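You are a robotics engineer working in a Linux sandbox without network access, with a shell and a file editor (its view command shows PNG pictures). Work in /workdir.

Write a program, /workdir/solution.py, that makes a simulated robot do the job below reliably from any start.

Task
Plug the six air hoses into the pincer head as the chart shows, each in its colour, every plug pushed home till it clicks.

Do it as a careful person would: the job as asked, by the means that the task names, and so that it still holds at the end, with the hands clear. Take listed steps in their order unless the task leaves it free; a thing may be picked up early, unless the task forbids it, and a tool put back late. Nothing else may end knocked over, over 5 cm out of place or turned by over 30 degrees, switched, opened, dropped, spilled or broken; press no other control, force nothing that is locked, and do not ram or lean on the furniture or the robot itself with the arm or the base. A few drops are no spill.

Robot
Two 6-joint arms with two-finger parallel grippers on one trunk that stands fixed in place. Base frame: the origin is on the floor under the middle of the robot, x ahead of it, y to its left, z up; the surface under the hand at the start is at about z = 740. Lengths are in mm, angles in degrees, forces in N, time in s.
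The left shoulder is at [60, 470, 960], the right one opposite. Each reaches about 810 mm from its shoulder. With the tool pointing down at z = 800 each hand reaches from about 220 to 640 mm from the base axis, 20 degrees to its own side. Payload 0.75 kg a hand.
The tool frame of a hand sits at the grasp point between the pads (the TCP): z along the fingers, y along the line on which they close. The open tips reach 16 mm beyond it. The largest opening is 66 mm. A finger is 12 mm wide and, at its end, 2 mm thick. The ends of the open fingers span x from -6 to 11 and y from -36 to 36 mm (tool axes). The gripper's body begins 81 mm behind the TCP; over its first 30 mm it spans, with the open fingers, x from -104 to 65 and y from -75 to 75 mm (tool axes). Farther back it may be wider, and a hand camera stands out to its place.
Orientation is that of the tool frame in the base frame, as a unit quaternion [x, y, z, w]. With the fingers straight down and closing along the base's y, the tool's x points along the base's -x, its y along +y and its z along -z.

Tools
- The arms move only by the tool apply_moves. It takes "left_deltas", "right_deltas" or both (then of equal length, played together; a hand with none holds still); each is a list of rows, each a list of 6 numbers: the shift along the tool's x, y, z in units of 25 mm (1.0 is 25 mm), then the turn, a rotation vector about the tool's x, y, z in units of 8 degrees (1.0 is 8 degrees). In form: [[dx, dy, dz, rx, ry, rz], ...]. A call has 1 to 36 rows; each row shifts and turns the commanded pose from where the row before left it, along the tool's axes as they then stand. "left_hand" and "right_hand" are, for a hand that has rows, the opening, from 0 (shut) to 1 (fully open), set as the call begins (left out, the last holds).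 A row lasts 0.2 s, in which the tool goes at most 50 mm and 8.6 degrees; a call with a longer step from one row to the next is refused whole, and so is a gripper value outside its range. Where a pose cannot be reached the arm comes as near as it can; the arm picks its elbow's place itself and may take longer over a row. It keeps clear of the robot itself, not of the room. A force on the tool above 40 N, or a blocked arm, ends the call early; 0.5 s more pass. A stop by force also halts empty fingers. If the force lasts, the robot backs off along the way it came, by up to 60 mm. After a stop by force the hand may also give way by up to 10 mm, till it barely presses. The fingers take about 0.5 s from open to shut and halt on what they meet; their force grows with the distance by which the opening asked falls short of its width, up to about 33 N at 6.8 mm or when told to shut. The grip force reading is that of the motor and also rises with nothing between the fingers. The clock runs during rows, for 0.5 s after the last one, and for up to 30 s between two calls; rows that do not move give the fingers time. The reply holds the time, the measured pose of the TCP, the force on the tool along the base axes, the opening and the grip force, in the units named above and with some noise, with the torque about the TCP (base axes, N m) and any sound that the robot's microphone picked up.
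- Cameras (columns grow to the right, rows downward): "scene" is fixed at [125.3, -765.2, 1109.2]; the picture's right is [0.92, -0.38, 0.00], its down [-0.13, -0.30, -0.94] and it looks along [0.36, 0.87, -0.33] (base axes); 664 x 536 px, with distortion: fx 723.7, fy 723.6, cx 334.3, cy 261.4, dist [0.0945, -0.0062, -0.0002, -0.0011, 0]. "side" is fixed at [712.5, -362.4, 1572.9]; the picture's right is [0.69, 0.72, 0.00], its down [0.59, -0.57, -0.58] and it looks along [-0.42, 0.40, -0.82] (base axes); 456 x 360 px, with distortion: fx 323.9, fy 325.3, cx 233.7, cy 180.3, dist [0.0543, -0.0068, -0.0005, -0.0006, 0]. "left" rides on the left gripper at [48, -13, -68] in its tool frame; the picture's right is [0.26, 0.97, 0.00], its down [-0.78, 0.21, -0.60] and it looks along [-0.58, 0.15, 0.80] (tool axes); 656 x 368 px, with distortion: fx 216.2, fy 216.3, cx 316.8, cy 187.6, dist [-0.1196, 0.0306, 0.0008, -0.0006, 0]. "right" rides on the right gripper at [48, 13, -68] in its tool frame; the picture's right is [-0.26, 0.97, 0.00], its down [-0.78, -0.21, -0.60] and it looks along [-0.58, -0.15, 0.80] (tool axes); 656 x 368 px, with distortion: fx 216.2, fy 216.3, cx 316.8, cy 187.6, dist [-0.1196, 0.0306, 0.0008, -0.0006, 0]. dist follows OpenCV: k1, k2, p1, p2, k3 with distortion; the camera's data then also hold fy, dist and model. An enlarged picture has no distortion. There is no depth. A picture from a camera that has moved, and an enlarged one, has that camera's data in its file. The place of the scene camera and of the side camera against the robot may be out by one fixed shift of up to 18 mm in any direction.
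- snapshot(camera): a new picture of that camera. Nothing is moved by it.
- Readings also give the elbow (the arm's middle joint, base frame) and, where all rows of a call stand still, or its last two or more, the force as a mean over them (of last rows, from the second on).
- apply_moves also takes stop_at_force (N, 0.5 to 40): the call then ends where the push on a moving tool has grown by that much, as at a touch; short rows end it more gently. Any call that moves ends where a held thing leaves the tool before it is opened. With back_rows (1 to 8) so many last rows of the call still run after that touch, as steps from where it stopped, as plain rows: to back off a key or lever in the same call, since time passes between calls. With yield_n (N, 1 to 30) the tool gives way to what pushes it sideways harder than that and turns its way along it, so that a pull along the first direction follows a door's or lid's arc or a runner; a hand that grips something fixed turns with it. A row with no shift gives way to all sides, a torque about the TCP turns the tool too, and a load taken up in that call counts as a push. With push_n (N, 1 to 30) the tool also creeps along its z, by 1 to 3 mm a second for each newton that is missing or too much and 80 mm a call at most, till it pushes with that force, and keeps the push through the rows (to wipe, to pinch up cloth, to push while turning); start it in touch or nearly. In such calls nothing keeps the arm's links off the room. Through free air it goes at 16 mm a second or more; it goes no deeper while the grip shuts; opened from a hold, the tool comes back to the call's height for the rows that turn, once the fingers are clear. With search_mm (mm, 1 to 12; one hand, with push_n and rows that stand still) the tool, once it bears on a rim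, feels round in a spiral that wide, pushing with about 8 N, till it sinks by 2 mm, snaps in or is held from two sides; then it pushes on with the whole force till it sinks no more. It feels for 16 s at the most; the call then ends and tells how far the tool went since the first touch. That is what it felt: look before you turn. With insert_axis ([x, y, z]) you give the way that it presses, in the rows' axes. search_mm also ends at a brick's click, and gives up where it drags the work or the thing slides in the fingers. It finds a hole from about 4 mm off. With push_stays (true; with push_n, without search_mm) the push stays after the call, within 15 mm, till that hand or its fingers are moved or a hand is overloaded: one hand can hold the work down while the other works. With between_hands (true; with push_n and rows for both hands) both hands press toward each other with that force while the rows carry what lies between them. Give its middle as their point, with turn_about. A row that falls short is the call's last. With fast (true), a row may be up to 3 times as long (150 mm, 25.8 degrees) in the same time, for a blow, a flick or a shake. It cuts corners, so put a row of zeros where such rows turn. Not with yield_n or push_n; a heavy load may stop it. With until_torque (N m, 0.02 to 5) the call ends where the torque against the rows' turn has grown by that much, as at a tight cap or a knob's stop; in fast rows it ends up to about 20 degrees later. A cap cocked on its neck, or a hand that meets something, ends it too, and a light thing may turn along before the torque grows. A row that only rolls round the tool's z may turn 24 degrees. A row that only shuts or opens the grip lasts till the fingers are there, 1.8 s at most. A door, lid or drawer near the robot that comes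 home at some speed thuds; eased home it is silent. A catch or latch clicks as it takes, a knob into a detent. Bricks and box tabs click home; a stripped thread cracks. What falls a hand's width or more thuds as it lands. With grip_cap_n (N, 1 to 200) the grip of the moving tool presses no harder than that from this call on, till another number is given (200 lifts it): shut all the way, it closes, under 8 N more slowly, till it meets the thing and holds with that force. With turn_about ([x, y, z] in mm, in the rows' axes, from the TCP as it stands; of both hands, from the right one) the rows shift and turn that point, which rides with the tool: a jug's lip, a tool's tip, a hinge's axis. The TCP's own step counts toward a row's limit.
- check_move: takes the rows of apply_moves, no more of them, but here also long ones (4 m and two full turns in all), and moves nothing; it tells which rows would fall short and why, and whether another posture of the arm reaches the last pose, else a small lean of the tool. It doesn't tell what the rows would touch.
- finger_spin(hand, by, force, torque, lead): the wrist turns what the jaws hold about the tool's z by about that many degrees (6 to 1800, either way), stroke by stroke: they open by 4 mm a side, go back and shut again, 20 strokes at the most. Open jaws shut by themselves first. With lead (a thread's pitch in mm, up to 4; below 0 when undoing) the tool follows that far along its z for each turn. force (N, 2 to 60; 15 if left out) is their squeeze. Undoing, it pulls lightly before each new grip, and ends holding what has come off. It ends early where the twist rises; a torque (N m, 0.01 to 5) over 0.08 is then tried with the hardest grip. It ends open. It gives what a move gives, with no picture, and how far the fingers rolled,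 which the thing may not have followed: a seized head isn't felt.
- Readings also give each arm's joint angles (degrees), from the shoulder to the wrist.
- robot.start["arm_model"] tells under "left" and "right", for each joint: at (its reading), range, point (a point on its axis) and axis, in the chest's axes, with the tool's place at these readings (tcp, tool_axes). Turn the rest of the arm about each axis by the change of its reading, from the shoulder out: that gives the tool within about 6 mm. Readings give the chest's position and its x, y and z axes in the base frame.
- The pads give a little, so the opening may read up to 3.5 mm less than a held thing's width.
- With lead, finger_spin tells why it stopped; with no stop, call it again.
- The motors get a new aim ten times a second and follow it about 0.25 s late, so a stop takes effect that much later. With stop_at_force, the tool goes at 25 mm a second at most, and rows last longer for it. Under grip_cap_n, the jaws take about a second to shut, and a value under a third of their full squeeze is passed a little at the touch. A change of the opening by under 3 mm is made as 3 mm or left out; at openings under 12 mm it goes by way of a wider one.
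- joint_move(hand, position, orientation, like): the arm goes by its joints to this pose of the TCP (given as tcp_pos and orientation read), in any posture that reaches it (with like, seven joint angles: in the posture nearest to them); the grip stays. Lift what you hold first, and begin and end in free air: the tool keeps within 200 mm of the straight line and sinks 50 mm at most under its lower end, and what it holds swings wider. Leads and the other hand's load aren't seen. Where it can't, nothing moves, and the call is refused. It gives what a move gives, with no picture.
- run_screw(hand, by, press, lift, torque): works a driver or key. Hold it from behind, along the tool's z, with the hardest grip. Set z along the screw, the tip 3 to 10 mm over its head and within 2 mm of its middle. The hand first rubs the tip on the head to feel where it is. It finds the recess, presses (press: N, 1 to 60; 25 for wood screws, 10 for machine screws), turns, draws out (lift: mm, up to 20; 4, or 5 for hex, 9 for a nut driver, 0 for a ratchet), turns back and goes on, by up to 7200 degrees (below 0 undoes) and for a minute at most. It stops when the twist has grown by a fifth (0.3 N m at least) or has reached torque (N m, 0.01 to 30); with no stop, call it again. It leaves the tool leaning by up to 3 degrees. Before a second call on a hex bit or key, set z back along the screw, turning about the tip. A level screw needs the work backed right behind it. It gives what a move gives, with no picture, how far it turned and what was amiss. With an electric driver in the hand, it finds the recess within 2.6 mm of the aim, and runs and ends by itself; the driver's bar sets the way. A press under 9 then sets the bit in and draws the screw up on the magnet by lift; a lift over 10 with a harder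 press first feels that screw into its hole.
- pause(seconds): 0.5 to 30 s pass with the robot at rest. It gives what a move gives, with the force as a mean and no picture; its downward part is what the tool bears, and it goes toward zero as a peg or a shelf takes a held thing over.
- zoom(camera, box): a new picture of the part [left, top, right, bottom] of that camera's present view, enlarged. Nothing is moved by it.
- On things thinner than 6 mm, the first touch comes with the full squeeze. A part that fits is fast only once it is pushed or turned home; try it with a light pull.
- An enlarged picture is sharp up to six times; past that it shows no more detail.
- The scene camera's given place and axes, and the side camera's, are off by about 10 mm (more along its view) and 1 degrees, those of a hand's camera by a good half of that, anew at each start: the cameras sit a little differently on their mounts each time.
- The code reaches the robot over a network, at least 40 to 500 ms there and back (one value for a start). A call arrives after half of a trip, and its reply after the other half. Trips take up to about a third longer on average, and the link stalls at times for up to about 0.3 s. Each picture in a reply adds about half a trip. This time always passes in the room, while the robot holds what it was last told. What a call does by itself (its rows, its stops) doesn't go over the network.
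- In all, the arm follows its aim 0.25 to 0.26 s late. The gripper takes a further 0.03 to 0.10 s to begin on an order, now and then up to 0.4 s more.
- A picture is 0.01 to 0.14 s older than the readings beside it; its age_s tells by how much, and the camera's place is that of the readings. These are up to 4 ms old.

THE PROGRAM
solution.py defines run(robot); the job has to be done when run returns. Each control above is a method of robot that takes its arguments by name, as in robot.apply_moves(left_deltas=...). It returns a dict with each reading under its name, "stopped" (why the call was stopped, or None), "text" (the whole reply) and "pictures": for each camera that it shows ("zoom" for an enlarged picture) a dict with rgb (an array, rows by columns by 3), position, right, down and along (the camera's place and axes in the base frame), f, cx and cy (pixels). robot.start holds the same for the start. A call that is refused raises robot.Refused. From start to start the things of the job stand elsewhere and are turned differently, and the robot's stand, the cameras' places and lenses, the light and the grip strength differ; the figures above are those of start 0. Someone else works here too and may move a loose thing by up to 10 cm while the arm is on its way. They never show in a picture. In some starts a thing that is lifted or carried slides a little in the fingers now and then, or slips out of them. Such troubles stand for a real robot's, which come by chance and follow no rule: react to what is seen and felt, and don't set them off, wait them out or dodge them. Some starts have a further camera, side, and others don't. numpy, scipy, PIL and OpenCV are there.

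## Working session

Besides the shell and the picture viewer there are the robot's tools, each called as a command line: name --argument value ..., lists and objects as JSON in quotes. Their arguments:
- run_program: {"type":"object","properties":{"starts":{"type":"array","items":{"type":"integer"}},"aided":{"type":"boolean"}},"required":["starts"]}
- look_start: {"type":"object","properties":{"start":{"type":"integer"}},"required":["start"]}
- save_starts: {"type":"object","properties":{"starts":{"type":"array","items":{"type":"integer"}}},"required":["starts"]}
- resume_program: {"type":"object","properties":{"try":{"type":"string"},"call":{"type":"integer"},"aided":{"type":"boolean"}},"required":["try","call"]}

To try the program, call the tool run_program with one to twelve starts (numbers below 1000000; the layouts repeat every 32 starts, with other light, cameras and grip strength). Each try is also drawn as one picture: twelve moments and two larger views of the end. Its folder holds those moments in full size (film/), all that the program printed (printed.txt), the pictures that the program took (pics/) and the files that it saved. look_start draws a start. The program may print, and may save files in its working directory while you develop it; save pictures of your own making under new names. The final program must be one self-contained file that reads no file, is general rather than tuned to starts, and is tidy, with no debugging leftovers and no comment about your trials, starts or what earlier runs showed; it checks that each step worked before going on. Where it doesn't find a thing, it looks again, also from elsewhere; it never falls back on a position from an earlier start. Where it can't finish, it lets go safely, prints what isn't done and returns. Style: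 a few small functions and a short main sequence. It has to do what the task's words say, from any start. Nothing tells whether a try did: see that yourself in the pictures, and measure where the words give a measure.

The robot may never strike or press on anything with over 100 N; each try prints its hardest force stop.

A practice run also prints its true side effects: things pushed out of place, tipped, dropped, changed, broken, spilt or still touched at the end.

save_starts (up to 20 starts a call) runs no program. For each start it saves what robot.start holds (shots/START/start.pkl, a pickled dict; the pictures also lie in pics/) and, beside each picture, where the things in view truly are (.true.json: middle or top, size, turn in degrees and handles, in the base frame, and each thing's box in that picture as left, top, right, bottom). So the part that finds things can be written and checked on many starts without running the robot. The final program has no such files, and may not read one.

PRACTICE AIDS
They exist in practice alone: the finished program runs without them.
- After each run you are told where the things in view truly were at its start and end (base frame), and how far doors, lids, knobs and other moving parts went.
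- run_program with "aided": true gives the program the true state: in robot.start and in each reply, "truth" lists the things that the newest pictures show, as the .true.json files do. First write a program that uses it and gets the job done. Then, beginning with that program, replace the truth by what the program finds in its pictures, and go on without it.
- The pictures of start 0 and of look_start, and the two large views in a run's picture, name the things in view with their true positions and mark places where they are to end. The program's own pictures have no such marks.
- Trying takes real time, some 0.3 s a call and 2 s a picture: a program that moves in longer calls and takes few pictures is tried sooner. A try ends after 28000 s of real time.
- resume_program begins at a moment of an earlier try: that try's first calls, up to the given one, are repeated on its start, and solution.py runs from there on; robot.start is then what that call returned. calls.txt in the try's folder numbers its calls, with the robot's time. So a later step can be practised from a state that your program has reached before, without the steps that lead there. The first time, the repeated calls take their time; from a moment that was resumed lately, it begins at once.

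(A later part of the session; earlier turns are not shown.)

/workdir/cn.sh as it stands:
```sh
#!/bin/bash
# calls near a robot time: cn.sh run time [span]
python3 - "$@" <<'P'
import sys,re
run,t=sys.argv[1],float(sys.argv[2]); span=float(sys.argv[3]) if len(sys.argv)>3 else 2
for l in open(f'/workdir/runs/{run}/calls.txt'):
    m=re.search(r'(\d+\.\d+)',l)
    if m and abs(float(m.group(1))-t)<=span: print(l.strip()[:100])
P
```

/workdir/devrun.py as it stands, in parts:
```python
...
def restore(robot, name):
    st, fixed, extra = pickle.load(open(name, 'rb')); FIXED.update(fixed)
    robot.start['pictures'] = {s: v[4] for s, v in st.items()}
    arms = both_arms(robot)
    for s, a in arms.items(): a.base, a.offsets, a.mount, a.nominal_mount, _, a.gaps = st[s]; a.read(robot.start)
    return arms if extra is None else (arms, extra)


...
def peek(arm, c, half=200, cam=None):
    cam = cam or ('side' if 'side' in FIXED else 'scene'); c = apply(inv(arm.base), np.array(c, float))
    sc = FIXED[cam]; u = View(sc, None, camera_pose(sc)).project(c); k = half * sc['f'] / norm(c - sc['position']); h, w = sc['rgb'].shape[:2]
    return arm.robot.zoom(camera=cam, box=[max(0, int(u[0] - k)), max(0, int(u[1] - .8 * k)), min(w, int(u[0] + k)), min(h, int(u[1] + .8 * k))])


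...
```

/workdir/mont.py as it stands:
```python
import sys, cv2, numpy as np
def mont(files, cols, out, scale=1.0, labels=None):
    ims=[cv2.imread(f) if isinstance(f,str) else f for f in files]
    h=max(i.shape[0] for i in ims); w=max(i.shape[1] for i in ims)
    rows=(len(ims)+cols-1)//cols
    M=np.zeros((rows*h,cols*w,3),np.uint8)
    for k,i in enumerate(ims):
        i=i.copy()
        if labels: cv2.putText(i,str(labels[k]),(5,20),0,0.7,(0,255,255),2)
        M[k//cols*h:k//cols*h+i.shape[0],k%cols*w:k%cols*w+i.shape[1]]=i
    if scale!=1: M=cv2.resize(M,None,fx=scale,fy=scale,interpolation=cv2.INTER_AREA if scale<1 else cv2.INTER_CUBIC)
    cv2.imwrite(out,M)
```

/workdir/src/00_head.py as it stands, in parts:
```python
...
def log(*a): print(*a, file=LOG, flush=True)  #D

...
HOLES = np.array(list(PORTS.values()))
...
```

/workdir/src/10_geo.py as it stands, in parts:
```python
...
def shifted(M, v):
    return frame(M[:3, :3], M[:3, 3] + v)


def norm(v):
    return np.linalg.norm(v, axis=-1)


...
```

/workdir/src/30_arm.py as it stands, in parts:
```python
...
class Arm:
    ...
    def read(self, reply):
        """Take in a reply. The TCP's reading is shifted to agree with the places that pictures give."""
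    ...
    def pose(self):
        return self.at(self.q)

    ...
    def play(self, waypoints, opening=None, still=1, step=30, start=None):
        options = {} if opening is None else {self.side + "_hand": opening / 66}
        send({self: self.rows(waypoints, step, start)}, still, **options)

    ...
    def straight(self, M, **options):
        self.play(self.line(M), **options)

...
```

run_program --starts '[21,1,9,18,0,3,13,15,2,14,31,26]' --aided true

```text
start 21: the program ran to its end; ended at 786 s after 322 calls; force stops 0; side effects: none; picture: runs/039_start21/film.png
truly, at the start (base frame, mm): blue air hose middle [315.0, 206.0, 743.0]; blue hose plug middle [306.0, 105.0, 747.0], turned 8.0 degrees; blue hose plug middle [349.0, 110.0, 747.0], turned 8.0 degrees; red air hose middle [393.0, 208.0, 743.0]; red hose plug middle [431.0, 115.0, 747.0], turned 36.0 degrees; red hose plug middle [467.0, 140.0, 747.0], turned -146.0 degrees; red air hose middle [671.0, 192.0, 743.0]; red hose plug middle [599.0, 121.0, 747.0], turned -32.0 degrees; red hose plug middle [636.0, 97.0, 747.0], turned 147.0 degrees; red air hose middle [314.0, -433.0, 743.0]; red hose plug middle [301.0, -333.0, 747.0], turned 174.0 degrees; red hose plug middle [345.0, -337.0, 747.0], turned 174.0 degrees; blue air hose middle [376.0, -393.0, 743.0]; blue hose plug middle [381.0, -292.0, 747.0], turned 159.0 degrees; blue hose plug middle [424.0, -304.0, 747.0], turned -15.0 degrees; blue air hose middle [632.0, -390.0, 743.0]
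truly, at the end (base frame, mm): blue air hose middle [424.0, -105.0, 832.0]; blue hose plug middle [494.0, -163.0, 757.0], turned -139.0 degrees; blue hose plug middle [388.0, -159.0, 791.0], turned 166.0 degrees; red air hose middle [393.0, 208.0, 743.0]; red hose plug middle [431.0, 115.0, 747.0], turned 35.0 degrees; red hose plug middle [467.0, 140.0, 747.0], turned -145.0 degrees; red air hose middle [671.0, 192.0, 743.0]; red hose plug middle [599.0, 121.0, 747.0], turned -32.0 degrees; red hose plug middle [636.0, 97.0, 747.0], turned 147.0 degrees; red air hose middle [435.0, -33.0, 845.0]; red hose plug middle [455.0, -100.0, 791.0], turned 86.0 degrees; red hose plug middle [388.0, -80.0, 791.0], turned 89.0 degrees; blue air hose middle [376.0, -393.0, 743.0]; blue hose plug middle [381.0, -292.0, 747.0], turned 164.0 degrees; blue hose plug middle [424.0, -304.0, 747.0], turned -16.0 degrees; blue air hose middle [632.0, -390.0, 743.0]
3 True; hose 5: the plug in port TOE blue did not click
hose 5: the plug in port TOE blue did not click
hose 5: the plug in port TOE blue did not click
hose 5: the plug in port TOE blue did not click
hose 5: the plug in port TOE blue did not click
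5 False;

start 1: the program ran to its end; ended at 1170 s after 444 calls; force stops 3, the hardest at 44 N; side effects: none; picture: runs/039_start1/film.png
truly, at the start (base frame, mm): blue air hose middle [288.0, 377.0, 743.0]; blue hose plug middle [311.0, 278.0, 747.0], turned -154.0 degrees; blue hose plug middle [350.0, 297.0, 747.0], turned -154.0 degrees; red air hose middle [469.0, 446.0, 745.0]; red hose plug middle [456.0, 343.0, 747.0], turned -178.0 degrees; red hose plug middle [502.0, 353.0, 747.0], turned -160.0 degrees; red air hose middle [525.0, 412.0, 743.0]; red hose plug middle [544.0, 314.0, 747.0], turned -155.0 degrees; red hose plug middle [585.0, 330.0, 747.0], turned -158.0 degrees; red air hose middle [389.0, -232.0, 743.0]; red hose plug middle [362.0, -134.0, 747.0], turned -179.0 degrees; red hose plug middle [406.0, -132.0, 747.0], turned -178.0 degrees; blue air hose middle [494.0, -216.0, 743.0]; blue hose plug middle [449.0, -126.0, 747.0], turned -176.0 degrees; blue hose plug middle [491.0, -115.0, 747.0], turned 15.0 degrees; blue air hose middle [646.0, -199.0, 743.0]
truly, at the end (base frame, mm): blue air hose middle [526.0, 24.0, 812.0]; blue hose plug middle [570.0, 100.0, 791.0], turned 92.0 degrees; blue hose plug middle [438.0, 40.0, 791.0], turned 141.0 degrees; red air hose middle [472.0, 122.0, 823.0]; red hose plug middle [506.0, 195.0, 794.0], turned 13.0 degrees; red hose plug middle [438.0, 160.0, 791.0], turned 19.0 degrees; red air hose middle [525.0, 412.0, 743.0]; red hose plug middle [544.0, 314.0, 747.0], turned 23.0 degrees; red hose plug middle [585.0, 330.0, 747.0], turned -157.0 degrees; red air hose middle [491.0, 146.0, 812.0]; red hose plug middle [505.0, 100.0, 791.0], turned 81.0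 degrees; red hose plug middle [438.0, 120.0, 791.0], turned 23.0 degrees; blue air hose middle [494.0, -216.0, 743.0]; blue hose plug middle [449.0, -126.0, 747.0], turned -176.0 degrees; blue hose plug middle [491.0, -115.0, 747.0], turned 15.0 degrees; blue air hose middle [646.0, -199.0, 743.0]
3 True; 5 True; hose 2: stopped in row 8 (left hand): the force on the tool passed its limit at 43 N (the readings are from after the stop); the commanded pose is now the measured one
hose 2: stopped in row 8 (left hand): the force on the tool passed its limit at 44 N (the readings are from after the stop); the commanded pose is now the measured one
hose 2: the plug in port LEFT red did not click
hose 2: the plug in port LEFT red did not click
hose 2: stopped in row 7 (left hand): the force on the tool passed its limit at 43 N (the readings are from after the stop); the commanded pose is now the measured one
2 False;

start 9: the program ran to its end; ended at 1759 s after 685 calls; force stops 0; side effects: none; picture: runs/039_start9/film.png
truly, at the start (base frame, mm): blue air hose middle [350.0, 261.0, 743.0]; blue hose plug middle [364.0, 160.0, 747.0], turned 21.0 degrees; blue hose plug middle [406.0, 176.0, 747.0], turned 22.0 degrees; red air hose middle [468.0, 237.0, 743.0]; red hose plug middle [447.0, 138.0, 747.0], turned 1.0 degrees; red hose plug middle [491.0, 138.0, 747.0], turned -180.0 degrees; red air hose middle [628.0, 237.0, 743.0]; red hose plug middle [551.0, 172.0, 747.0], turned -37.0 degrees; red hose plug middle [585.0, 146.0, 747.0], turned 142.0 degrees; red air hose middle [404.0, -395.0, 743.0]; red hose plug middle [350.0, -310.0, 747.0], turned -159.0 degrees; red hose plug middle [391.0, -294.0, 747.0], turned -169.0 degrees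; blue air hose middle [464.0, -343.0, 743.0]; blue hose plug middle [465.0, -242.0, 747.0], turned -11.0 degrees; blue hose plug middle [508.0, -252.0, 747.0], turned -13.0 degrees; blue air hose middle [542.0, -406.0, 743.0]
truly, at the end (base frame, mm): blue air hose middle [510.0, -125.0, 878.0]; blue hose plug middle [570.0, -145.0, 791.0], turned 93.0 degrees; blue hose plug middle [438.0, -150.0, 791.0], turned -139.0 degrees; red air hose middle [495.0, -82.0, 829.0]; red hose plug middle [505.0, -50.0, 791.0], turned 102.0 degrees; red hose plug middle [438.0, -29.0, 791.0], turned 114.0 degrees; red air hose middle [477.0, -106.0, 887.0]; red hose plug middle [505.0, -145.0, 791.0], turned 81.0 degrees; red hose plug middle [438.0, -70.0, 791.0], turned 163.0 degrees; red air hose middle [487.0, 7.0, 877.0]; red hose plug middle [505.0, 45.0, 791.0], turned 96.0 degrees; red hose plug middle [438.0, 10.0, 791.0], turned -14.0 degrees; blue air hose middle [508.0, 37.0, 873.0]; blue hose plug middle [570.0, 44.0, 791.0], turned 81.0 degrees; blue hose plug middle [438.0, 50.0, 791.0], turned -3.0 degrees; blue air hose middle [491.0, -27.0, 830.0]
3 True; 5 True; 2 True; 1 True; 6 True; 4 True;

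start 18: the program ran to its end; ended at 1461 s after 625 calls; force stops 1, the hardest at 40 N; side effects: none; picture: runs/039_start18/film.png
truly, at the start (base frame, mm): blue air hose middle [259.0, 260.0, 743.0]; blue hose plug middle [255.0, 158.0, 747.0], turned 11.0 degrees; blue hose plug middle [298.0, 166.0, 747.0], turned 11.0 degrees; red air hose middle [397.0, 313.0, 743.0]; red hose plug middle [417.0, 214.0, 747.0], turned 25.0 degrees; red hose plug middle [457.0, 232.0, 747.0], turned -156.0 degrees; red air hose middle [683.0, 300.0, 743.0]; red hose plug middle [623.0, 219.0, 747.0], turned -23.0 degrees; red hose plug middle [663.0, 201.0, 747.0], turned 156.0 degrees; red air hose middle [248.0, -240.0, 743.0]; red hose plug middle [253.0, -139.0, 747.0], turned 160.0 degrees; red hose plug middle [296.0, -150.0, 747.0], turned 164.0 degrees; blue air hose middle [386.0, -333.0, 743.0]; blue hose plug middle [378.0, -232.0, 747.0], turned 161.0 degrees; blue hose plug middle [422.0, -239.0, 747.0], turned -8.0 degrees; blue air hose middle [600.0, -312.0, 743.0]
truly, at the end (base frame, mm): blue air hose middle [259.0, 260.0, 743.0]; blue hose plug middle [255.0, 158.0, 747.0], turned 11.0 degrees; blue hose plug middle [298.0, 166.0, 747.0], turned 11.0 degrees; red air hose middle [445.0, -23.0, 809.0]; red hose plug middle [421.0, -136.0, 756.0], turned 172.0 degrees; red hose plug middle [388.0, -20.0, 791.0], turned -179.0 degrees; red air hose middle [431.0, 23.0, 826.0]; red hose plug middle [455.0, 95.0, 791.0], turned -9.0 degrees; red hose plug middle [388.0, 60.0, 791.0], turned 76.0 degrees; red air hose middle [430.0, 34.0, 882.0]; red hose plug middle [455.0, 0.0, 791.0], turned 73.0 degrees; red hose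 plug middle [388.0, 20.0, 791.0], turned 19.0 degrees; blue air hose middle [461.0, 100.0, 884.0]; blue hose plug middle [520.0, 95.0, 791.0], turned 76.0 degrees; blue hose plug middle [388.0, 100.0, 791.0], turned 14.0 degrees; blue air hose middle [445.0, 1.0, 861.0]
hose 3: stopped in row 4 (left hand): the force on the tool passed its limit at 40 N (the readings are from after the stop); the commanded pose is now the measured one
3 True; 5 True; 2 True; 1 True; hose 4: the plug in port RIGHT red did not click
hose 4: the plug in port RIGHT red did not click
hose 4: the plug in port RIGHT red did not click
hose 4: the plug in port RIGHT red did not click
hose 4: the plug in port RIGHT red did not click
4 False;

start 0: the program ran to its end; ended at 1503 s after 620 calls; force stops 0; side effects: none; picture: runs/039_start0/film.png
truly, at the start (base frame, mm): blue air hose middle [282.0, 370.0, 743.0]; blue hose plug middle [268.0, 269.0, 747.0], turned 5.0 degrees; blue hose plug middle [312.0, 273.0, 747.0], turned 6.0 degrees; red air hose middle [422.0, 379.0, 743.0]; red hose plug middle [384.0, 285.0, 747.0], turned -9.0 degrees; red hose plug middle [427.0, 278.0, 747.0], turned 170.0 degrees; red air hose middle [524.0, 373.0, 743.0]; red hose plug middle [534.0, 273.0, 747.0], turned 19.0 degrees; red hose plug middle [576.0, 287.0, 747.0], turned -162.0 degrees; red air hose middle [289.0, -278.0, 744.0]; red hose plug middle [231.0, -197.0, 747.0], turned 24.0 degrees; red hose plug middle [269.0, -177.0, 747.0], turned -123.0 degrees; blue air hose middle [322.0, -270.0, 744.0]; blue hose plug middle [333.0, -170.0, 747.0], turned -19.0 degrees; blue hose plug middle [376.0, -183.0, 747.0], turned -20.0 degrees; blue air hose middle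 [503.0, -278.0, 743.0]
truly, at the end (base frame, mm): blue air hose middle [418.0, -20.0, 820.0]; blue hose plug middle [470.0, 50.0, 791.0], turned 92.0 degrees; blue hose plug middle [338.0, -10.0, 791.0], turned 166.0 degrees; red air hose middle [382.0, 18.0, 869.0]; red hose plug middle [405.0, 50.0, 791.0], turned 96.0 degrees; red hose plug middle [338.0, 70.0, 791.0], turned 101.0 degrees; red air hose middle [395.0, 20.0, 871.0]; red hose plug middle [405.0, -45.0, 791.0], turned 111.0 degrees; red hose plug middle [338.0, 30.0, 791.0], turned 176.0 degrees; red air hose middle [377.0, 130.0, 886.0]; red hose plug middle [405.0, 145.0, 791.0], turned 86.0 degrees; red hose plug middle [338.0, 110.0, 791.0], turned 17.0 degrees; blue air hose middle [404.0, -2.0, 862.0]; blue hose plug middle [470.0, -45.0, 791.0], turned 79.0 degrees; blue hose plug middle [338.0, -50.0, 791.0], turned 152.0 degrees; blue air hose middle [412.0, 133.0, 880.0]
3 True; 5 True; 2 True; 1 True; 4 True; 6 True;

start 3: the program ran to its end; ended at 1296 s after 529 calls; force stops 0; side effects: none; picture: runs/039_start3/film.png
truly, at the start (base frame, mm): blue air hose middle [258.0, 281.0, 743.0]; blue hose plug middle [206.0, 194.0, 747.0], turned -17.0 degrees; blue hose plug middle [248.0, 180.0, 747.0], turned -17.0 degrees; red air hose middle [391.0, 291.0, 743.0]; red hose plug middle [328.0, 212.0, 747.0], turned -25.0 degrees; red hose plug middle [368.0, 192.0, 747.0], turned 154.0 degrees; red air hose middle [495.0, 304.0, 743.0]; red hose plug middle [465.0, 207.0, 747.0], turned -4.0 degrees; red hose plug middle [509.0, 204.0, 747.0], turned 175.0 degrees; red air hose middle [235.0, -405.0, 743.0]; red hose plug middle [217.0, -299.0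, 747.0], turned 180.0 degrees; red hose plug middle [265.0, -314.0, 747.0], turned 177.0 degrees; blue air hose middle [333.0, -343.0, 743.0]; blue hose plug middle [321.0, -241.0, 747.0], turned 177.0 degrees; blue hose plug middle [363.0, -250.0, 747.0], turned -7.0 degrees; blue air hose middle [420.0, -408.0, 743.0]
truly, at the end (base frame, mm): blue air hose middle [258.0, 281.0, 743.0]; blue hose plug middle [206.0, 194.0, 747.0], turned -17.0 degrees; blue hose plug middle [248.0, 180.0, 747.0], turned -17.0 degrees; red air hose middle [391.0, 291.0, 743.0]; red hose plug middle [328.0, 212.0, 747.0], turned -25.0 degrees; red hose plug middle [368.0, 192.0, 747.0], turned 154.0 degrees; red air hose middle [372.0, -82.0, 872.0]; red hose plug middle [405.0, -50.0, 791.0], turned 112.0 degrees; red hose plug middle [338.0, -30.0, 791.0], turned 82.0 degrees; red air hose middle [380.0, 5.0, 881.0]; red hose plug middle [405.0, 45.0, 791.0], turned 63.0 degrees; red hose plug middle [338.0, 10.0, 791.0], turned 41.0 degrees; blue air hose middle [407.0, 28.0, 831.0]; blue hose plug middle [425.0, 116.0, 752.0], turned 15.0 degrees; blue hose plug middle [338.0, 49.0, 791.0], turned -11.0 degrees; blue air hose middle [372.0, -47.0, 824.0]
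3 True; 5 True; 2 True; hose 1: the plug in port LEFT blue did not click
hose 1: the plug in port LEFT blue did not click
hose 1: the plug in port LEFT blue did not click
hose 1: the plug in port LEFT blue did not click
hose 1: the plug in port LEFT blue did not click
1 False;

start 13: the program ran to its end; ended at 1286 s after 571 calls; force stops 1, the hardest at 40 N; side effects: none; picture: runs/039_start13/film.png
truly, at the start (base frame, mm): blue air hose middle [252.0, 329.0, 743.0]; blue hose plug middle [261.0, 227.0, 747.0], turned 18.0 degrees; blue hose plug middle [303.0, 241.0, 747.0], turned 19.0 degrees; red air hose middle [465.0, 308.0, 745.0]; red hose plug middle [392.0, 237.0, 747.0], turned -52.0 degrees; red hose plug middle [432.0, 212.0, 747.0], turned -15.0 degrees; red air hose middle [447.0, 312.0, 744.0]; red hose plug middle [498.0, 224.0, 747.0], turned -62.0 degrees; red hose plug middle [529.0, 257.0, 747.0], turned -99.0 degrees; red air hose middle [365.0, -336.0, 744.0]; red hose plug middle [304.0, -254.0, 747.0], turned 24.0 degrees; red hose plug middle [343.0, -238.0, 747.0], turned -116.0 degrees; blue air hose middle [400.0, -324.0, 744.0]; blue hose plug middle [404.0, -224.0, 747.0], turned -13.0 degrees; blue hose plug middle [446.0, -234.0, 747.0], turned -16.0 degrees; blue air hose middle [547.0, -346.0, 743.0]
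truly, at the end (base frame, mm): blue air hose middle [316.0, 315.0, 743.0]; blue hose plug middle [265.0, 224.0, 747.0], turned -20.0 degrees; blue hose plug middle [291.0, 223.0, 747.0], turned -31.0 degrees; red air hose middle [432.0, -14.0, 804.0]; red hose plug middle [438.0, -135.0, 756.0], turned -168.0 degrees; red hose plug middle [388.0, -20.0, 791.0], turned -178.0 degrees; red air hose middle [435.0, -13.0, 806.0]; red hose plug middle [455.0, 0.0, 791.0], turned 103.0 degrees; red hose plug middle [388.0, 20.0, 791.0], turned 96.0 degrees; red air hose middle [432.0, 53.0, 880.0]; red hose plug middle [455.0, 95.0, 791.0], turned 76.0 degrees; red hose plug middle [388.0, 60.0, 791.0], turned 4.0 degrees; blue air hose middle [462.0, 100.0, 884.0]; blue hose plug middle [520.0, 94.0, 791.0], turned 67.0 degrees; blue hose plug middle [388.0, 100.0, 791.0], turned 20.0 degrees; blue air hose middle [447.0, 13.0, 853.0]
hose 3: stopped in row 6 (right hand): the force on the tool passed its limit at 40 N (the readings are from after the stop); the commanded pose is now the measured one
3 True; hose 5: stopped in row 14 (left hand): the held thing left the tool; the commanded pose is now the measured one
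5 True; 2 True; 1 True; hose 4: the plug in port RIGHT red did not click
hose 4: the plug in port RIGHT red did not click
hose 4: the plug in port RIGHT red did not click
hose 4: the plug in port RIGHT red did not click
hose 4: the plug in port RIGHT red did not click
4 False;

start 15: the program ran to its end; ended at 527 s after 225 calls; force stops 0; side effects: none; picture: runs/039_start15/film.png
truly, at the start (base frame, mm): blue air hose middle [235.0, 223.0, 743.0]; blue hose plug middle [231.0, 121.0, 747.0], turned 11.0 degrees; blue hose plug middle [274.0, 129.0, 747.0], turned 11.0 degrees; red air hose middle [356.0, 194.0, 743.0]; red hose plug middle [316.0, 101.0, 747.0], turned -10.0 degrees; red hose plug middle [359.0, 93.0, 747.0], turned 169.0 degrees; red air hose middle [567.0, 156.0, 743.0]; red hose plug middle [583.0, 56.0, 747.0], turned 22.0 degrees; red hose plug middle [624.0, 72.0, 747.0], turned -159.0 degrees; red air hose middle [325.0, -418.0, 743.0]; red hose plug middle [260.0, -340.0, 747.0], turned -154.0 degrees; red hose plug middle [299.0, -319.0, 747.0], turned -153.0 degrees; blue air hose middle [422.0, -452.0, 745.0]; blue hose plug middle [360.0, -368.0, 747.0], turned 28.0 degrees; blue hose plug middle [408.0, -354.0, 747.0], turned 15.0 degrees; blue air hose middle [446.0, -400.0, 744.0]
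truly, at the end (base frame, mm): blue air hose middle [235.0, 223.0, 743.0]; blue hose plug middle [231.0, 121.0, 747.0], turned 11.0 degrees; blue hose plug middle [274.0, 129.0, 747.0], turned 11.0 degrees; red air hose middle [406.0, -88.0, 801.0]; red hose plug middle [364.0, -124.0, 755.0], turned 164.0 degrees; red hose plug middle [338.0, -80.0, 791.0], turned 91.0 degrees; red air hose middle [567.0, 156.0, 743.0]; red hose plug middle [583.0, 56.0, 747.0], turned 22.0 degrees; red hose plug middle [624.0, 72.0, 747.0], turned -159.0 degrees; red air hose middle [325.0, -418.0, 743.0]; red hose plug middle [260.0, -340.0, 747.0], turned -154.0 degrees; red hose plug middle [299.0, -319.0, 747.0], turned -153.0 degrees; blue air hose middle [422.0, -452.0, 745.0]; blue hose plug middle [360.0, -368.0, 747.0], turned 28.0 degrees; blue hose plug middle [408.0, -354.0, 747.0], turned 15.0 degrees; blue air hose middle [446.0, -400.0, 744.0]
hose 3: the plug in port TOE red did not click
hose 3: the plug in port TOE red did not click
hose 3: the plug in port TOE red did not click
hose 3: the plug in port TOE red did not click
hose 3: the plug in port TOE red did not click
3 False;

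start 2: the program ran to its end; ended at 1221 s after 518 calls; force stops 1, the hardest at 40 N; side effects: wh plug0b is still touched; picture: runs/039_start2/film.png
truly, at the start (base frame, mm): blue air hose middle [315.0, 229.0, 746.0]; blue hose plug middle [230.0, 178.0, 747.0], turned 140.0 degrees; blue hose plug middle [270.0, 133.0, 747.0], turned 146.0 degrees; red air hose middle [342.0, 248.0, 743.0]; red hose plug middle [366.0, 150.0, 747.0], turned 26.0 degrees; red hose plug middle [405.0, 170.0, 747.0], turned -156.0 degrees; red air hose middle [500.0, 228.0, 743.0]; red hose plug middle [474.0, 130.0, 747.0], turned -2.0 degrees; red hose plug middle [518.0, 129.0, 747.0], turned 177.0 degrees; red air hose middle [271.0, -391.0, 743.0]; red hose plug middle [248.0, -292.0, 747.0], turned 179.0 degrees; red hose plug middle [292.0, -291.0, 747.0], turned 180.0 degrees; blue air hose middle [357.0, -409.0, 743.0]; blue hose plug middle [333.0, -311.0, 747.0], turned 171.0 degrees; blue hose plug middle [377.0, -310.0, 747.0], turned 2.0 degrees; blue air hose middle [503.0, -423.0, 743.0]
truly, at the end (base frame, mm): blue air hose middle [428.0, -190.0, 961.0]; blue hose plug middle [470.0, -193.0, 798.0], turned 105.0 degrees; blue hose plug middle [340.0, -166.0, 1013.0], turned 112.0 degrees; red air hose middle [342.0, 248.0, 743.0]; red hose plug middle [366.0, 150.0, 747.0], turned -156.0 degrees; red hose plug middle [405.0, 170.0, 747.0], turned -156.0 degrees; red air hose middle [397.0, -73.0, 848.0]; red hose plug middle [405.0, -5.0, 791.0], turned 97.0 degrees; red hose plug middle [338.0, -40.0, 791.0], turned 111.0 degrees; red air hose middle [385.0, -47.0, 812.0]; red hose plug middle [405.0, -100.0, 791.0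], turned 72.0 degrees; red hose plug middle [338.0, -80.0, 791.0], turned 76.0 degrees; blue air hose middle [412.0, 2.0, 884.0]; blue hose plug middle [470.0, -6.0, 791.0], turned 69.0 degrees; blue hose plug middle [338.0, 0.0, 791.0], turned 29.0 degrees; blue air hose middle [376.0, -86.0, 824.0]
3 True; 5 True; hose 2: stopped in row 12 (left hand): the force on the tool passed its limit at 40 N (the readings are from after the stop); the commanded pose is now the measured one
2 True; 1 True; hose 6: port 6 is out of reach
hose 6: port 6 is out of reach
hose 6: port 6 is out of reach
hose 6: port 6 is out of reach
hose 6: port 6 is out of reach
6 False;

start 14: the program crashed; ended at 415 s after 162 calls; force stops 1, the hardest at 40 N; side effects: none; picture: runs/039_start14/film.png
truly, at the start (base frame, mm): blue air hose middle [353.0, 342.0, 743.0]; blue hose plug middle [313.0, 248.0, 747.0], turned -10.0 degrees; blue hose plug middle [356.0, 240.0, 747.0], turned -10.0 degrees; red air hose middle [441.0, 288.0, 743.0]; red hose plug middle [421.0, 189.0, 747.0], turned 2.0 degrees; red hose plug middle [465.0, 190.0, 747.0], turned -179.0 degrees; red air hose middle [566.0, 345.0, 743.0]; red hose plug middle [547.0, 246.0, 747.0], turned 2.0 degrees; red hose plug middle [590.0, 248.0, 747.0], turned -179.0 degrees; red air hose middle [345.0, -243.0, 743.0]; red hose plug middle [270.0, -178.0, 747.0], turned -145.0 degrees; red hose plug middle [304.0, -149.0, 747.0], turned -148.0 degrees; blue air hose middle [418.0, -299.0, 746.0]; blue hose plug middle [409.0, -200.0, 747.0], turned -169.0 degrees; blue hose plug middle [445.0, -210.0, 747.0], turned 171.0 degrees; blue air hose middle [531.0, -357.0, 743.0]
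truly, at the end (base frame, mm): blue air hose middle [353.0, 342.0, 743.0]; blue hose plug middle [313.0, 248.0, 747.0], turned -10.0 degrees; blue hose plug middle [356.0, 240.0, 747.0], turned -10.0 degrees; red air hose middle [440.0, 288.0, 743.0]; red hose plug middle [421.0, 189.0, 747.0], turned 1.0 degrees; red hose plug middle [464.0, 190.0, 747.0], turned -177.0 degrees; red air hose middle [419.0, -51.0, 848.0]; red hose plug middle [455.0, 1.0, 791.0], turned 96.0 degrees; red hose plug middle [388.0, 20.0, 791.0], turned 81.0 degrees; red air hose middle [345.0, -243.0, 743.0]; red hose plug middle [270.0, -178.0, 747.0], turned -145.0 degrees; red hose plug middle [304.0, -149.0, 747.0], turned -148.0 degrees; blue air hose middle [418.0, -299.0, 746.0]; blue hose plug middle [409.0, -200.0, 747.0], turned -169.0 degrees; blue hose plug middle [445.0, -210.0, 747.0], turned 171.0 degrees; blue air hose middle [531.0, -357.0, 743.0]
3 True; Traceback (most recent call last):
  File "<frozen runpy>", line 203, in _run_module_as_main
  File "<frozen runpy>", line 88, in _run_code
  File "solution.py", line 1136, in run
    park(*arms.values())
    ~~~~^^^^^^^^^^^^^^^^
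  File "solution.py", line 502, in park
    travel(goals, gap=60, opening=66, still=3)
    ~~~~~~^^^^^^^^^^^^^^^^^^^^^^^^^^^^^^^^^^^^
  File "solution.py", line 488, in travel
    send({arm: arm.rows(route(arm, M, shares, gap), 30) for arm, M in goals.items()}, still, **options)
    ~~~~^^^^^^^^^^^^^^^^^^^^^^^^^^^^^^^^^^^^^^^^^^^^^^^^^^^^^^^^^^^^^^^^^^^^^^^^^^^^^^^^^^^^^^^^^^^^^^^
  File "solution.py", line 278, in send
    raise Trouble(reply["stopped"] or "a plug slipped out of the fingers")
<run_path>.Trouble: stopped in row 2 (right hand): the force on the tool passed its limit at 40 N (the readings are from after the stop); the commanded pose is now the measured one

start 31: the program ran to its end; ended at 1759 s after 607 calls; force stops 0; side effects: wh plug2b is still touched; picture: runs/039_start31/film.png
truly, at the start (base frame, mm): blue air hose middle [361.0, 474.0, 746.0]; blue hose plug middle [310.0, 386.0, 747.0], turned -30.0 degrees; blue hose plug middle [356.0, 372.0, 747.0], turned -137.0 degrees; red air hose middle [386.0, 439.0, 743.0]; red hose plug middle [423.0, 345.0, 747.0], turned 36.0 degrees; red hose plug middle [459.0, 370.0, 747.0], turned -149.0 degrees; red air hose middle [476.0, 398.0, 743.0]; red hose plug middle [508.0, 301.0, 747.0], turned 34.0 degrees; red hose plug middle [544.0, 325.0, 747.0], turned -148.0 degrees; red air hose middle [279.0, -215.0, 743.0]; red hose plug middle [252.0, -117.0, 747.0], turned -179.0 degrees; red hose plug middle [296.0, -115.0, 747.0], turned -178.0 degrees; blue air hose middle [444.0, -191.0, 743.0]; blue hose plug middle [408.0, -97.0, 747.0], turned 178.0 degrees; blue hose plug middle [451.0, -90.0, 747.0], turned 9.0 degrees; blue air hose middle [586.0, -219.0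, 743.0]
truly, at the end (base frame, mm): blue air hose middle [363.0, 473.0, 743.0]; blue hose plug middle [310.0, 387.0, 747.0], turned -20.0 degrees; blue hose plug middle [356.0, 372.0, 747.0], turned -15.0 degrees; red air hose middle [424.0, 73.0, 875.0]; red hose plug middle [455.0, 100.0, 791.0], turned 99.0 degrees; red hose plug middle [388.0, 120.0, 791.0], turned 92.0 degrees; red air hose middle [370.0, -2.0, 1198.0]; red hose plug middle [377.0, -7.0, 1063.0], turned -93.0 degrees; red hose plug middle [308.0, -1.0, 1303.0], turned -82.0 degrees; red air hose middle [444.0, 142.0, 871.0]; red hose plug middle [455.0, 195.0, 791.0], turned 81.0 degrees; red hose plug middle [388.0, 160.0, 791.0], turned -28.0 degrees; blue air hose middle [459.0, 167.0, 874.0]; blue hose plug middle [520.0, 194.0, 791.0], turned 71.0 degrees; blue hose plug middle [388.0, 200.0, 791.0], turned -75.0 degrees; blue air hose middle [443.0, 99.0, 873.0]
3 True; 5 True; 2 True; 1 True; hose 4: the hose's free end was not seen
hose 4: the hose's free end was not seen
hose 4: the hose's free end was not seen
hose 4: the hose's free end was not seen
hose 4: the hose's free end was not seen
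4 False;

start 26: the program ran to its end; ended at 1634 s after 631 calls; force stops 1, the hardest at 40 N; side effects: none; picture: runs/039_start26/film.png
truly, at the start (base frame, mm): blue air hose middle [311.0, 357.0, 743.0]; blue hose plug middle [332.0, 258.0, 747.0], turned 25.0 degrees; blue hose plug middle [372.0, 276.0, 747.0], turned 26.0 degrees; red air hose middle [482.0, 304.0, 743.0]; red hose plug middle [430.0, 217.0, 747.0], turned -18.0 degrees; red hose plug middle [471.0, 203.0, 747.0], turned 161.0 degrees; red air hose middle [559.0, 320.0, 743.0]; red hose plug middle [514.0, 229.0, 747.0], turned -13.0 degrees; red hose plug middle [557.0, 219.0, 747.0], turned 166.0 degrees; red air hose middle [345.0, -289.0, 743.0]; red hose plug middle [325.0, -189.0, 747.0], turned 177.0 degrees; red hose plug middle [370.0, -191.0, 747.0], turned 178.0 degrees; blue air hose middle [455.0, -337.0, 743.0]; blue hose plug middle [392.0, -258.0, 747.0], turned -159.0 degrees; blue hose plug middle [432.0, -239.0, 747.0], turned 26.0 degrees; blue air hose middle [668.0, -272.0, 743.0]
truly, at the end (base frame, mm): blue air hose middle [450.0, 44.0, 849.0]; blue hose plug middle [520.0, 95.0, 791.0], turned 89.0 degrees; blue hose plug middle [388.0, 100.0, 791.0], turned 83.0 degrees; red air hose middle [432.0, -32.0, 879.0]; red hose plug middle [455.0, -95.0, 791.0], turned 76.0 degrees; red hose plug middle [388.0, -20.0, 791.0], turned 172.0 degrees; red air hose middle [390.0, -25.0, 823.0]; red hose plug middle [455.0, 0.0, 791.0], turned 103.0 degrees; red hose plug middle [388.0, 20.0, 791.0], turned 96.0 degrees; red air hose middle [435.0, 75.0, 886.0]; red hose plug middle [455.0, 95.0, 791.0], turned 78.0 degrees; red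 hose plug middle [388.0, 60.0, 791.0], turned 8.0 degrees; blue air hose middle [451.0, -8.0, 877.0]; blue hose plug middle [520.0, 0.0, 791.0], turned 76.0 degrees; blue hose plug middle [388.0, -60.0, 791.0], turned 93.0 degrees; blue air hose middle [450.0, -64.0, 873.0]
3 True; hose 5: stopped in row 4 (left hand): the force on the tool passed its limit at 40 N (the readings are from after the stop); the commanded pose is now the measured one
5 True; 2 True; 1 True; 4 True; 6 True;
```

```bash
cd /workdir; n=$(grep -n "^PORT TOE red" runs/039_start15/log.txt | head -1 | cut -d: -f1); sed -n "$((n-8)),$((n+62))p" runs/039_start15/log.txt | grep -v "^     press" | sed 's/ \+/ /g; s/ e \[[^]]*\]//' | cut -c1-130
```

```text
hanging [ 10.6 102.3 215. ] [red[ 25.6 88.4 220.2]h-136p-88s0.43, red[-20.9 31.8 209.6]h-168p-74s0.11, red[-22.3 31.1 211. ]h-169p
 r 305.3 p [ 24.6 40.9 265. ] F [-5.7 -4. -2. ] q [ 40 11 91 46 54 -47] w 32.0 
 r 307.0 p [ 31.6 55.8 257.2] F [-4.3 -4.6 -2.1] q [ 41 14 89 47 52 -47] w 32.0 
 r 308.6 p [ 28.1 73.6 244.7] F [-4.2 -4.6 -0.8] q [ 43 16 88 47 49 -48] w 32.0 
 r 310.0 p [ 27.8 84. 236. ] F [-4.6 -5. 0.3] q [ 44 18 88 48 48 -48] w 32.0 
 r 311.8 p [ 27.9 84.7 236. ] F [-5.1 -5. -0. ] q [ 44 18 87 48 48 -48] w 12.2 
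shut [ 9.6 -0. 13.2] [ 7.5 -0. 6.7]
 l 316.3 p [-46.5 194.7 242.7] F [ 2. -2.9 0.8] q [ 50 -6 118 41 30 -55] w 12.2 
PORT TOE red right 80 3 316.3
 r 320.2 p [ 56.7 -42.3 162.9] F [5.8 3.5 0. ] q [ 29 11 113 64 41 -96] w 12.2 
 l 320.2 p [-31.4 9.8 230.1] F [-2.5 7. -1.3] q [67 24 79 -3 30 3] w 12.2 
held [12.8 0.5 14.4] tip [28.3 0.9 28.6] ang 42.7 1.3 [0.51, 0.52, 0.52]
 r 324.4 p [ 63. -46.8 90.1] F [1.9 0.2 2.4] q [ 29 20 117 79 34 -117] w 12.2 
 r 326.4 p [64. -5.9 51.3] F [-5.2 -3.2 2.2] q [ 34 28 111 84 31 -118] w 12.2 
 r 328.5 p [70.4 0.5 46.6] F [ 1.4 -0.1 1.6] q [ 35 30 110 87 31 -121] w 12.2 
 r 330.5 p [68.2 -1.3 44.2] F [ 0.5 -0.2 1.3] q [ 34 30 110 87 31 -121] w 12.2 
 r 332.5 p [66.2 -1.7 43.9] F [1.2 0.3 2.4] q [ 34 30 110 87 31 -121] w 12.2 
above [-0.5 0.3 3.7]
 r 334.3 p [65.4 -1.8 37.4] F [-2. -2.5 3.7] q [ 35 31 110 88 31 -123] w 12.2 
 r 335.7 p [66. -1.2 36.1] F [-0.5 -1.6 8.2] q [ 35 31 110 89 31 -123] w 12.2 
 r 337.2 p [66. -1.1 35.9] F [-0.1 -0.7 4.1] q [ 35 31 110 89 31 -123] w 12.2 
 r 338.6 p [65.6 -1.5 33.9] F [-0.2 -1.2 11.8] q [ 35 31 110 89 30 -124] w 12.2 
 r 340.0 p [65.5 -1.2 33.8] F [-2.6 -1.6 4.2] q [ 35 31 110 89 31 -124] w 12.2 
started [-1.1 0.4 -6.4]
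 r 341.4 p [65.2 -1.8 31.7] F [-1. -1.1 2.5] q [ 35 32 110 89 31 -124] w 28.2 
 r 343.2 p [ 38.3 -36. 77.7] F [ 3.9 9. -15.3] q [ 32 20 117 74 35 -111] w 28.2 
PORT 3 left -90 7 343.2
route right 20 lift 39.0 39.0 0.0
 l 349.1 p [ -5.5 68.1 172.4] F [ 0.8 -1.4 2. ] q [ 52 24 91 53 36 -75] w 12.2 
 r 349.1 p [-64.8 22.2 242.6] F [3.9 4.3 0.7] q [ 60 -7 120 3 18 -4] w 28.2 
held [ 8.2 0.7 17.1] tip [23.6 0.4 31.4] ang 42.9 -1.0 [0.46, 0.49, 0.49]
 l 353.3 p [-0.4 70.6 81.3] F [ 1.1 -0.1 2.9] q [ 52 33 95 68 29 -93] w 12.2 
 l 355.4 p [ 0.4 33. 49.5] F [-4. 6.8 2.1] q [ 55 41 86 66 27 -89] w 12.2 
 l 357.4 p [ 1.6 23.9 45.9] F [ 0.6 -0.5 2.7] q [ 55 43 84 66 27 -90] w 12.2 
 l 359.4 p [-0.9 25.9 42.2] F [ 1.1 -0.2 1.9] q [ 55 43 84 66 27 -89] w 12.2 
 l 361.4 p [-1.8 27.4 41.5] F [ 0.8 -1. 2.8] q [ 55 43 85 67 27 -91] w 12.2 
 l 363.4 p [-1.5 27.3 41.6] F [0.1 1.4 1.5] q [ 55 42 85 67 26 -91] w 12.2 
above [-0.3 0.4 2.9]
 l 365.0 p [-1.1 27.4 36.1] F [-2.8 5.7 4.5] q [ 55 43 85 67 27 -91] w 12.6 
 l 366.4 p [-1. 27.7 34.5] F [-1.4 3.4 7.7] q [ 55 43 85 68 27 -92] w 12.6 
 l 367.8 p [-0.9 27.5 34.4] F [-3.4 5.5 4.5] q [ 55 43 84 68 27 -91] w 12.6 
 l 369.3 p [-0.8 27.5 32. ] F [ 0.2 2.1 11.3] q [ 55 44 85 69 27 -93] w 12.6 
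 l 370.7 p [-0.8 27.3 31.9] F [-1. 3.7 5. ] q [ 55 44 84 69 27 -93] w 12.6 
started [ 0.2 0.4 -6.7]
 l 372.5 p [-0.8 27.4 31.8] F [ 0. -0.3 0.1] q [ 55 44 85 69 27 -93] w 27.5 
 l 374.3 p [-6.2 68.5 89.2] F [ 3.1 -5.4 -4. ] q [ 53 32 94 63 31 -88] w 27.5 
 r 382.4 p [ 47.1 -353.6 147.4] F [-4.9 1.6 0.1] q [-20 10 115 41 78 52] w 66.0 
 r 383.6 p [ 47.3 -353.8 147.5] F [-5. 2.3 -0.3] q [-20 10 115 41 77 52] w 66.0 
PORT 3 left -90 7 383.6
 l 385.3 p [-1.5 67. 95.3] F [-1.1 0.6 -0.3] q [ 52 32 94 66 31 -90] w 21.4 
 l 387.3 p [ 4.5 27.2 70.4] F [-3.7 5.9 0.8] q [ 54 40 84 64 29 -87] w 21.4 
 l 389.3 p [ 3. 22.6 60.7] F [-0.4 2.4 1.3] q [ 55 41 83 65 28 -88] w 21.4 
 l 391.4 p [ 0. 24. 56.8] F [ 0.2 -0.6 3. ] q [ 55 41 84 66 28 -88] w 21.4 
 l 393.0 p [-0.1 24. 56.2] F [ 1.4 -1.4 2.5] q [ 55 42 84 67 28 -89] w 2.0 
 l 394.6 p [-0.7 23.9 55.3] F [-2.2 3.4 7.6] q [ 55 42 84 67 28 -89] w 2.4 
contact [-0.7 -1.2 -0.8]
 l 396.0 p [-0.7 24.1 52.8] F [-2. 2.8 13.3] q [ 55 42 84 67 28 -90] w 2.4 
 l 397.4 p [-0.2 23.7 51.5] F [-1. 1.7 19.5] q [ 55 42 84 68 28 -91] w 2.4 
 l 398.8 p [-0.7 24.4 47.5] F [-1.5 2.8 21.9] q [ 55 42 84 67 28 -90] w 2.0 heard: snap
 l 400.3 p [-0.1 22.7 48.9] F [-1.6 2. 8.6] q [ 55 42 84 68 28 -90] w 2.4 
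```

```bash
cd /workdir && cat > ring.py <<'E'
import sys,re,glob
for d in sorted(sum((glob.glob('runs/'+p+'*') for p in sys.argv[1:]),[])):
    L=open(d+'/log.txt').read().split('\n'); out=[]; port=None; last={}
    for i,l in enumerate(L):
        if l.startswith('PORT'): port=re.match(r'PORT (.*) (left|right) (\S+)',l).groups()
        if l.startswith('started') and not port[0].isdigit():
            z=float(re.search(r'(\S+)\s*\]',l).group(1)); F=[float(x) for x in re.search(r'F \[(.*?)\]',L[i+2]).group(1).split()]
            f=[re.match(r'\s+press (\S+)',x).group(1) for x in L[i-4:i] if re.match(r'\s+press',x)][0]
            out.append('%s%s%s:%.1f@%s,F%.0f'%(''.join(w[0] for w in port[0].split()),port[1][0],port[2],z,f,F[2]))
        if 'not click' in l and out and not out[-1].endswith('!'): out[-1]+='!'
    print(d[5:],' '.join(out))
E
python3 ring.py 039 038
```

```text
038_start21 Trr80:-6.9@8,F-4 Tbr90:-7.2@12,F-4 Lrl-70:-7.1@8,F-4!
038_start28 Trl-70:-6.9@8,F-3 Tbl-70:-7.8@12,F-3 Lrl-70:-6.7@8,F-3! Lbl-80:-6.7@8,F-3 Rrr60:-6.7@8,F-4 Rbr60:-7.6@12,F-4
039_start0 Trr80:-6.9@12,F-4 Tbl-90:-7.0@8,F-3 Lrl-80:-6.4@8,F-3 Lbl-90:-6.8@8,F-3 Rrr90:-6.9@8,F-3 Rbr90:-6.4@8,F-4
039_start1 Trl-70:-6.3@8,F-4 Tbl-80:-6.9@8,F-4 Lrl-70:-6.8@8,F-3!
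039_start13 Trr80:-7.7@12,F-10 Tbl-80:-6.7@8,F-4 Lrl-80:-6.6@8,F-9 Lbl-90:-6.3@8,F-4 Rrr80:-7.3@12,F-10!
039_start14 Trl-80:-7.1@12,F-3
039_start15 Trr80:-6.4@8,F-15!
039_start18 Trl-80:-6.9@12,F-12 Tbl-80:-6.6@8,F-3 Lrl-80:-7.7@12,F-4 Lbl-90:-6.9@8,F-3 Rrr80:-7.0@8,F-12!
039_start2 Trl-80:-6.9@8,F-3 Tbl-70:-6.5@8,F-3 Lrl-90:-7.4@12,F-4 Lbl-90:-6.8@8,F-4 Rbr80:-6.2@8,F-3
039_start21 Trr80:-6.7@8,F-4 Tbr90:-6.4@8,F-8!
039_start26 Trr80:-7.1@8,F-4 Tbl-80:-6.5@8,F-10 Lrl-80:-6.5@12,F-4 Lbl-90:-6.2@8,F-4 Rrr80:-6.9@8,F-2 Rbr90:-7.1@8,F-4
039_start3 Trr90:-6.4@8,F-4 Tbl-80:-6.8@8,F-4 Lrl-90:-7.2@8,F-2 Lbl-90:-6.9@8,F-9!
039_start31 Trr70:-6.8@12,F-4 Tbl-90:-6.8@8,F-4 Lrl-80:-6.9@8,F-3 Lbl-90:-6.7@8,F-4
039_start9 Trr80:-6.6@8,F-3 Tbr80:-6.4@8,F-3 Lrl-70:-7.4@8,F-4 Lbl-70:-6.7@8,F-3 Rbr70:-6.4@8,F-4 Rrr90:-6.5@8,F-4
```

```bash
cd /workdir && cat show.py pk.py | head -50; ls runs/039_start15/pics | wc -l; ls runs/039_start15/pics | tail -22 | tr '\n' ' '
```

```text
import sys,glob
from mont import mont
d=sorted(glob.glob('runs/*'))[-1] if sys.argv[1]=='-' else glob.glob('runs/'+sys.argv[1]+'*')[0]
f=[x for x in sorted(glob.glob(d+'/pics/*.png')) if '/000_' not in x]
f=eval('f['+sys.argv[2]+']') if len(sys.argv)>2 else f
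cols=int(sys.argv[3]) if len(sys.argv)>3 else 4
mont(f,cols,'v/a.png',min(1,3/cols),[x.split('/')[-1][:3] for x in f]); print(d,len(f))
import sys,glob,json,cv2,numpy as np
from mont import mont
# fixed-camera pictures (peeks) of runs: pk.py cols run:slice ...
fs=[]
for a in sys.argv[2:]:
    r,sl=(a.split('@')+[':'])[:2]
    f=[x for x in sorted(glob.glob('runs/'+r+'/pics/*.png'),key=lambda x:int(x.split('/')[-1].split('_')[0])) if '/000_' not in x]
    fixed=[np.array(json.load(open(x))['position']) for x in glob.glob('runs/'+r+'/pics/000_s*.json')]
    f=[x for x in f if min(np.linalg.norm(np.array(json.load(open(x[:-3]+'json'))['position'])-p) for p in fixed)<1]
    print(r,[x.split('/')[-1][:4] for x in f]); g=eval('f['+sl+']') if ':' in sl else [f[int(i)] for i in sl.split(',')]
    fs+=g
cols=int(sys.argv[1]); W=1600//cols
ims=[cv2.imread(x) for x in fs]; ims=[cv2.resize(i,(W,int(W*i.shape[0]/i.shape[1])),interpolation=cv2.INTER_AREA) for i in ims]
mont(ims,cols,'v/a.png',1,[x.split('/')[1][9:]+' '+x.split('/')[-1][:4] for x in fs])
112
143_zoom.json 143_zoom.png 144_zoom.json 144_zoom.png 151_zoom.json 151_zoom.png 161_zoom.json 161_zoom.png 162_zoom.json 162_zoom.png 170_zoom.json 170_zoom.png 206_zoom.json 206_zoom.png 221_zoom.json 221_zoom.png 236_zoom.json 236_zoom.png 250_zoom.json 250_zoom.png 263_zoom.json 263_zoom.png 
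```

```bash
cd /workdir && ls runs/039_start15/film | tr '\n' ' '; ./cn.sh 039_start15 341 3; for s in 15 21 18 13 3 26; do ls runs/039_start$s/pics/000_side.png 2>/dev/null; done; python3 - <<'E'
from mont import mont
import glob
f=[f'runs/039_start15/pics/{n}_zoom.png' for n in (143,144,151,161,162,170)]
mont(f,3,'v/a.png',0.8,[x.split('/')[-1][:3] for x in f])
E
```

```text
00_0s.png 01_28s.png 02_53s.png 03_74s.png 04_103s.png 05_134s.png 06_186s.png 07_241s.png 08_305s.png 09_361s.png 10_450s.png 11_527s.png 123 338.6 s apply_moves
124 340.0 s apply_moves
125 341.4 s apply_moves
126 343.2 s apply_moves
runs/039_start15/pics/000_side.png
runs/039_start21/pics/000_side.png
runs/039_start18/pics/000_side.png
runs/039_start13/pics/000_side.png
runs/039_start3/pics/000_side.png
runs/039_start26/pics/000_side.png
```

View /workdir/v/a.png

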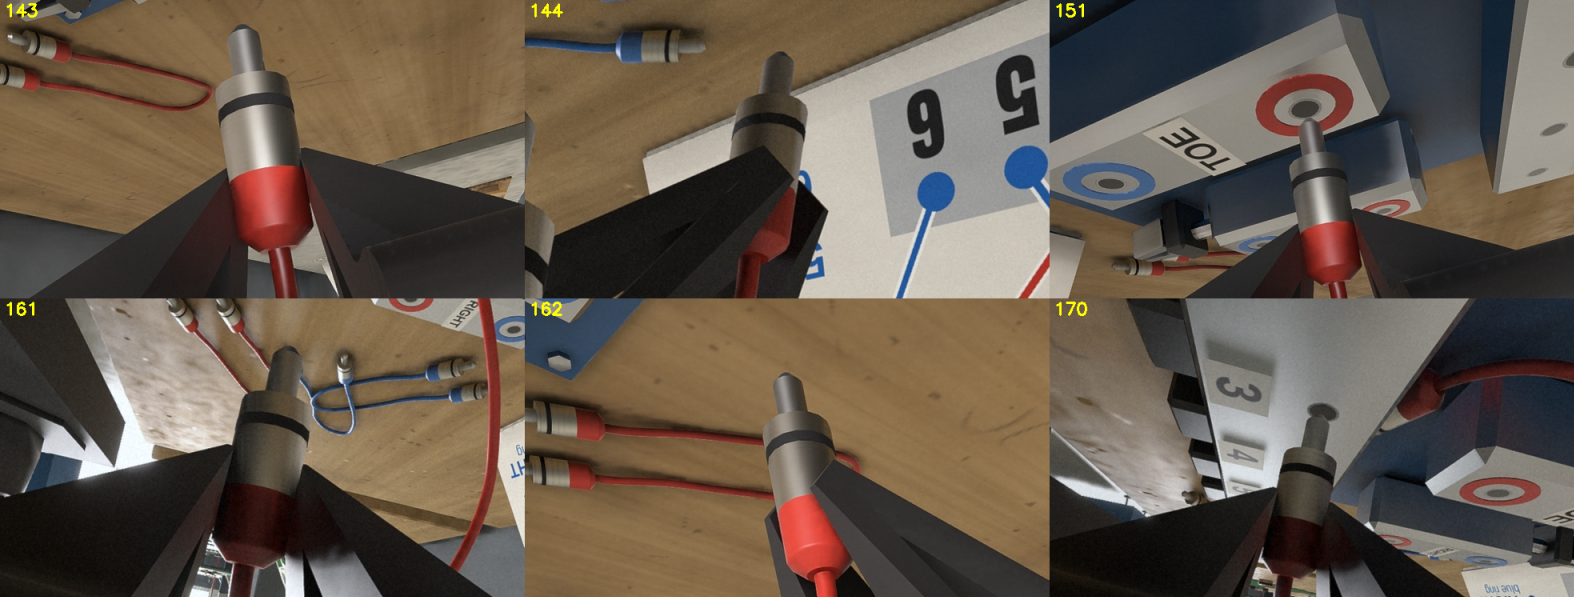

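```bash
cd /workdir && for s in 21 3 18; do grep -A1 "^started" runs/039_start$s/log.txt | grep -o " [lr] [0-9.]* " | tr '\n' ' '; echo; done; cat > e_hook.py <<'E'

import sys
def run(robot):
    for name in ('15', '21', '3', '18'):
        arms = restore(robot, f'/workdir/runs/039_start{name}/st.pkl')
        arm = min(arms.values(), key=lambda a: a.pose[2, 3])
        if min(norm((arm.pose[:3, 3] + 15 * arm.pose[:3, 2] - p)[:2]) for p in HOLES) < 12 and abs(arm.pose[2,3]-33) < 5 and name == WHICH(robot): break
    def pics():
        peek(arm, [50, 0, 160], 230, 'scene'); peek(arm, [50, 0, 160], 230, 'side'); robot.snapshot(camera=arm.other.side)
    pics()
    arm.play([], opening=28, still=3)
    M = arm.pose
    for k in (0.5, 1):
        arm.straight(shifted(M, k * (-60 * M[:3, 2] + 30 * Z)))
        pics()
def WHICH(robot):
    t = robot.start['time_s']
    return min(TIMES, key=lambda k: abs(TIMES[k] - t))
TIMES = {'15': 340}
E
```

```text
 r 306.3   l 338.9   r 533.4   l 566.0   r 633.0  
 r 331.9   l 366.7   l 546.7   r 576.1   l 753.5   r 787.9   l 856.4   l 1037.3   r 1068.0   l 1133.7  
 l 307.9   r 349.7   l 530.5   r 559.4   l 798.7   r 833.2   l 1000.2   r 1090.6   r 1259.3   l 1293.5  
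```

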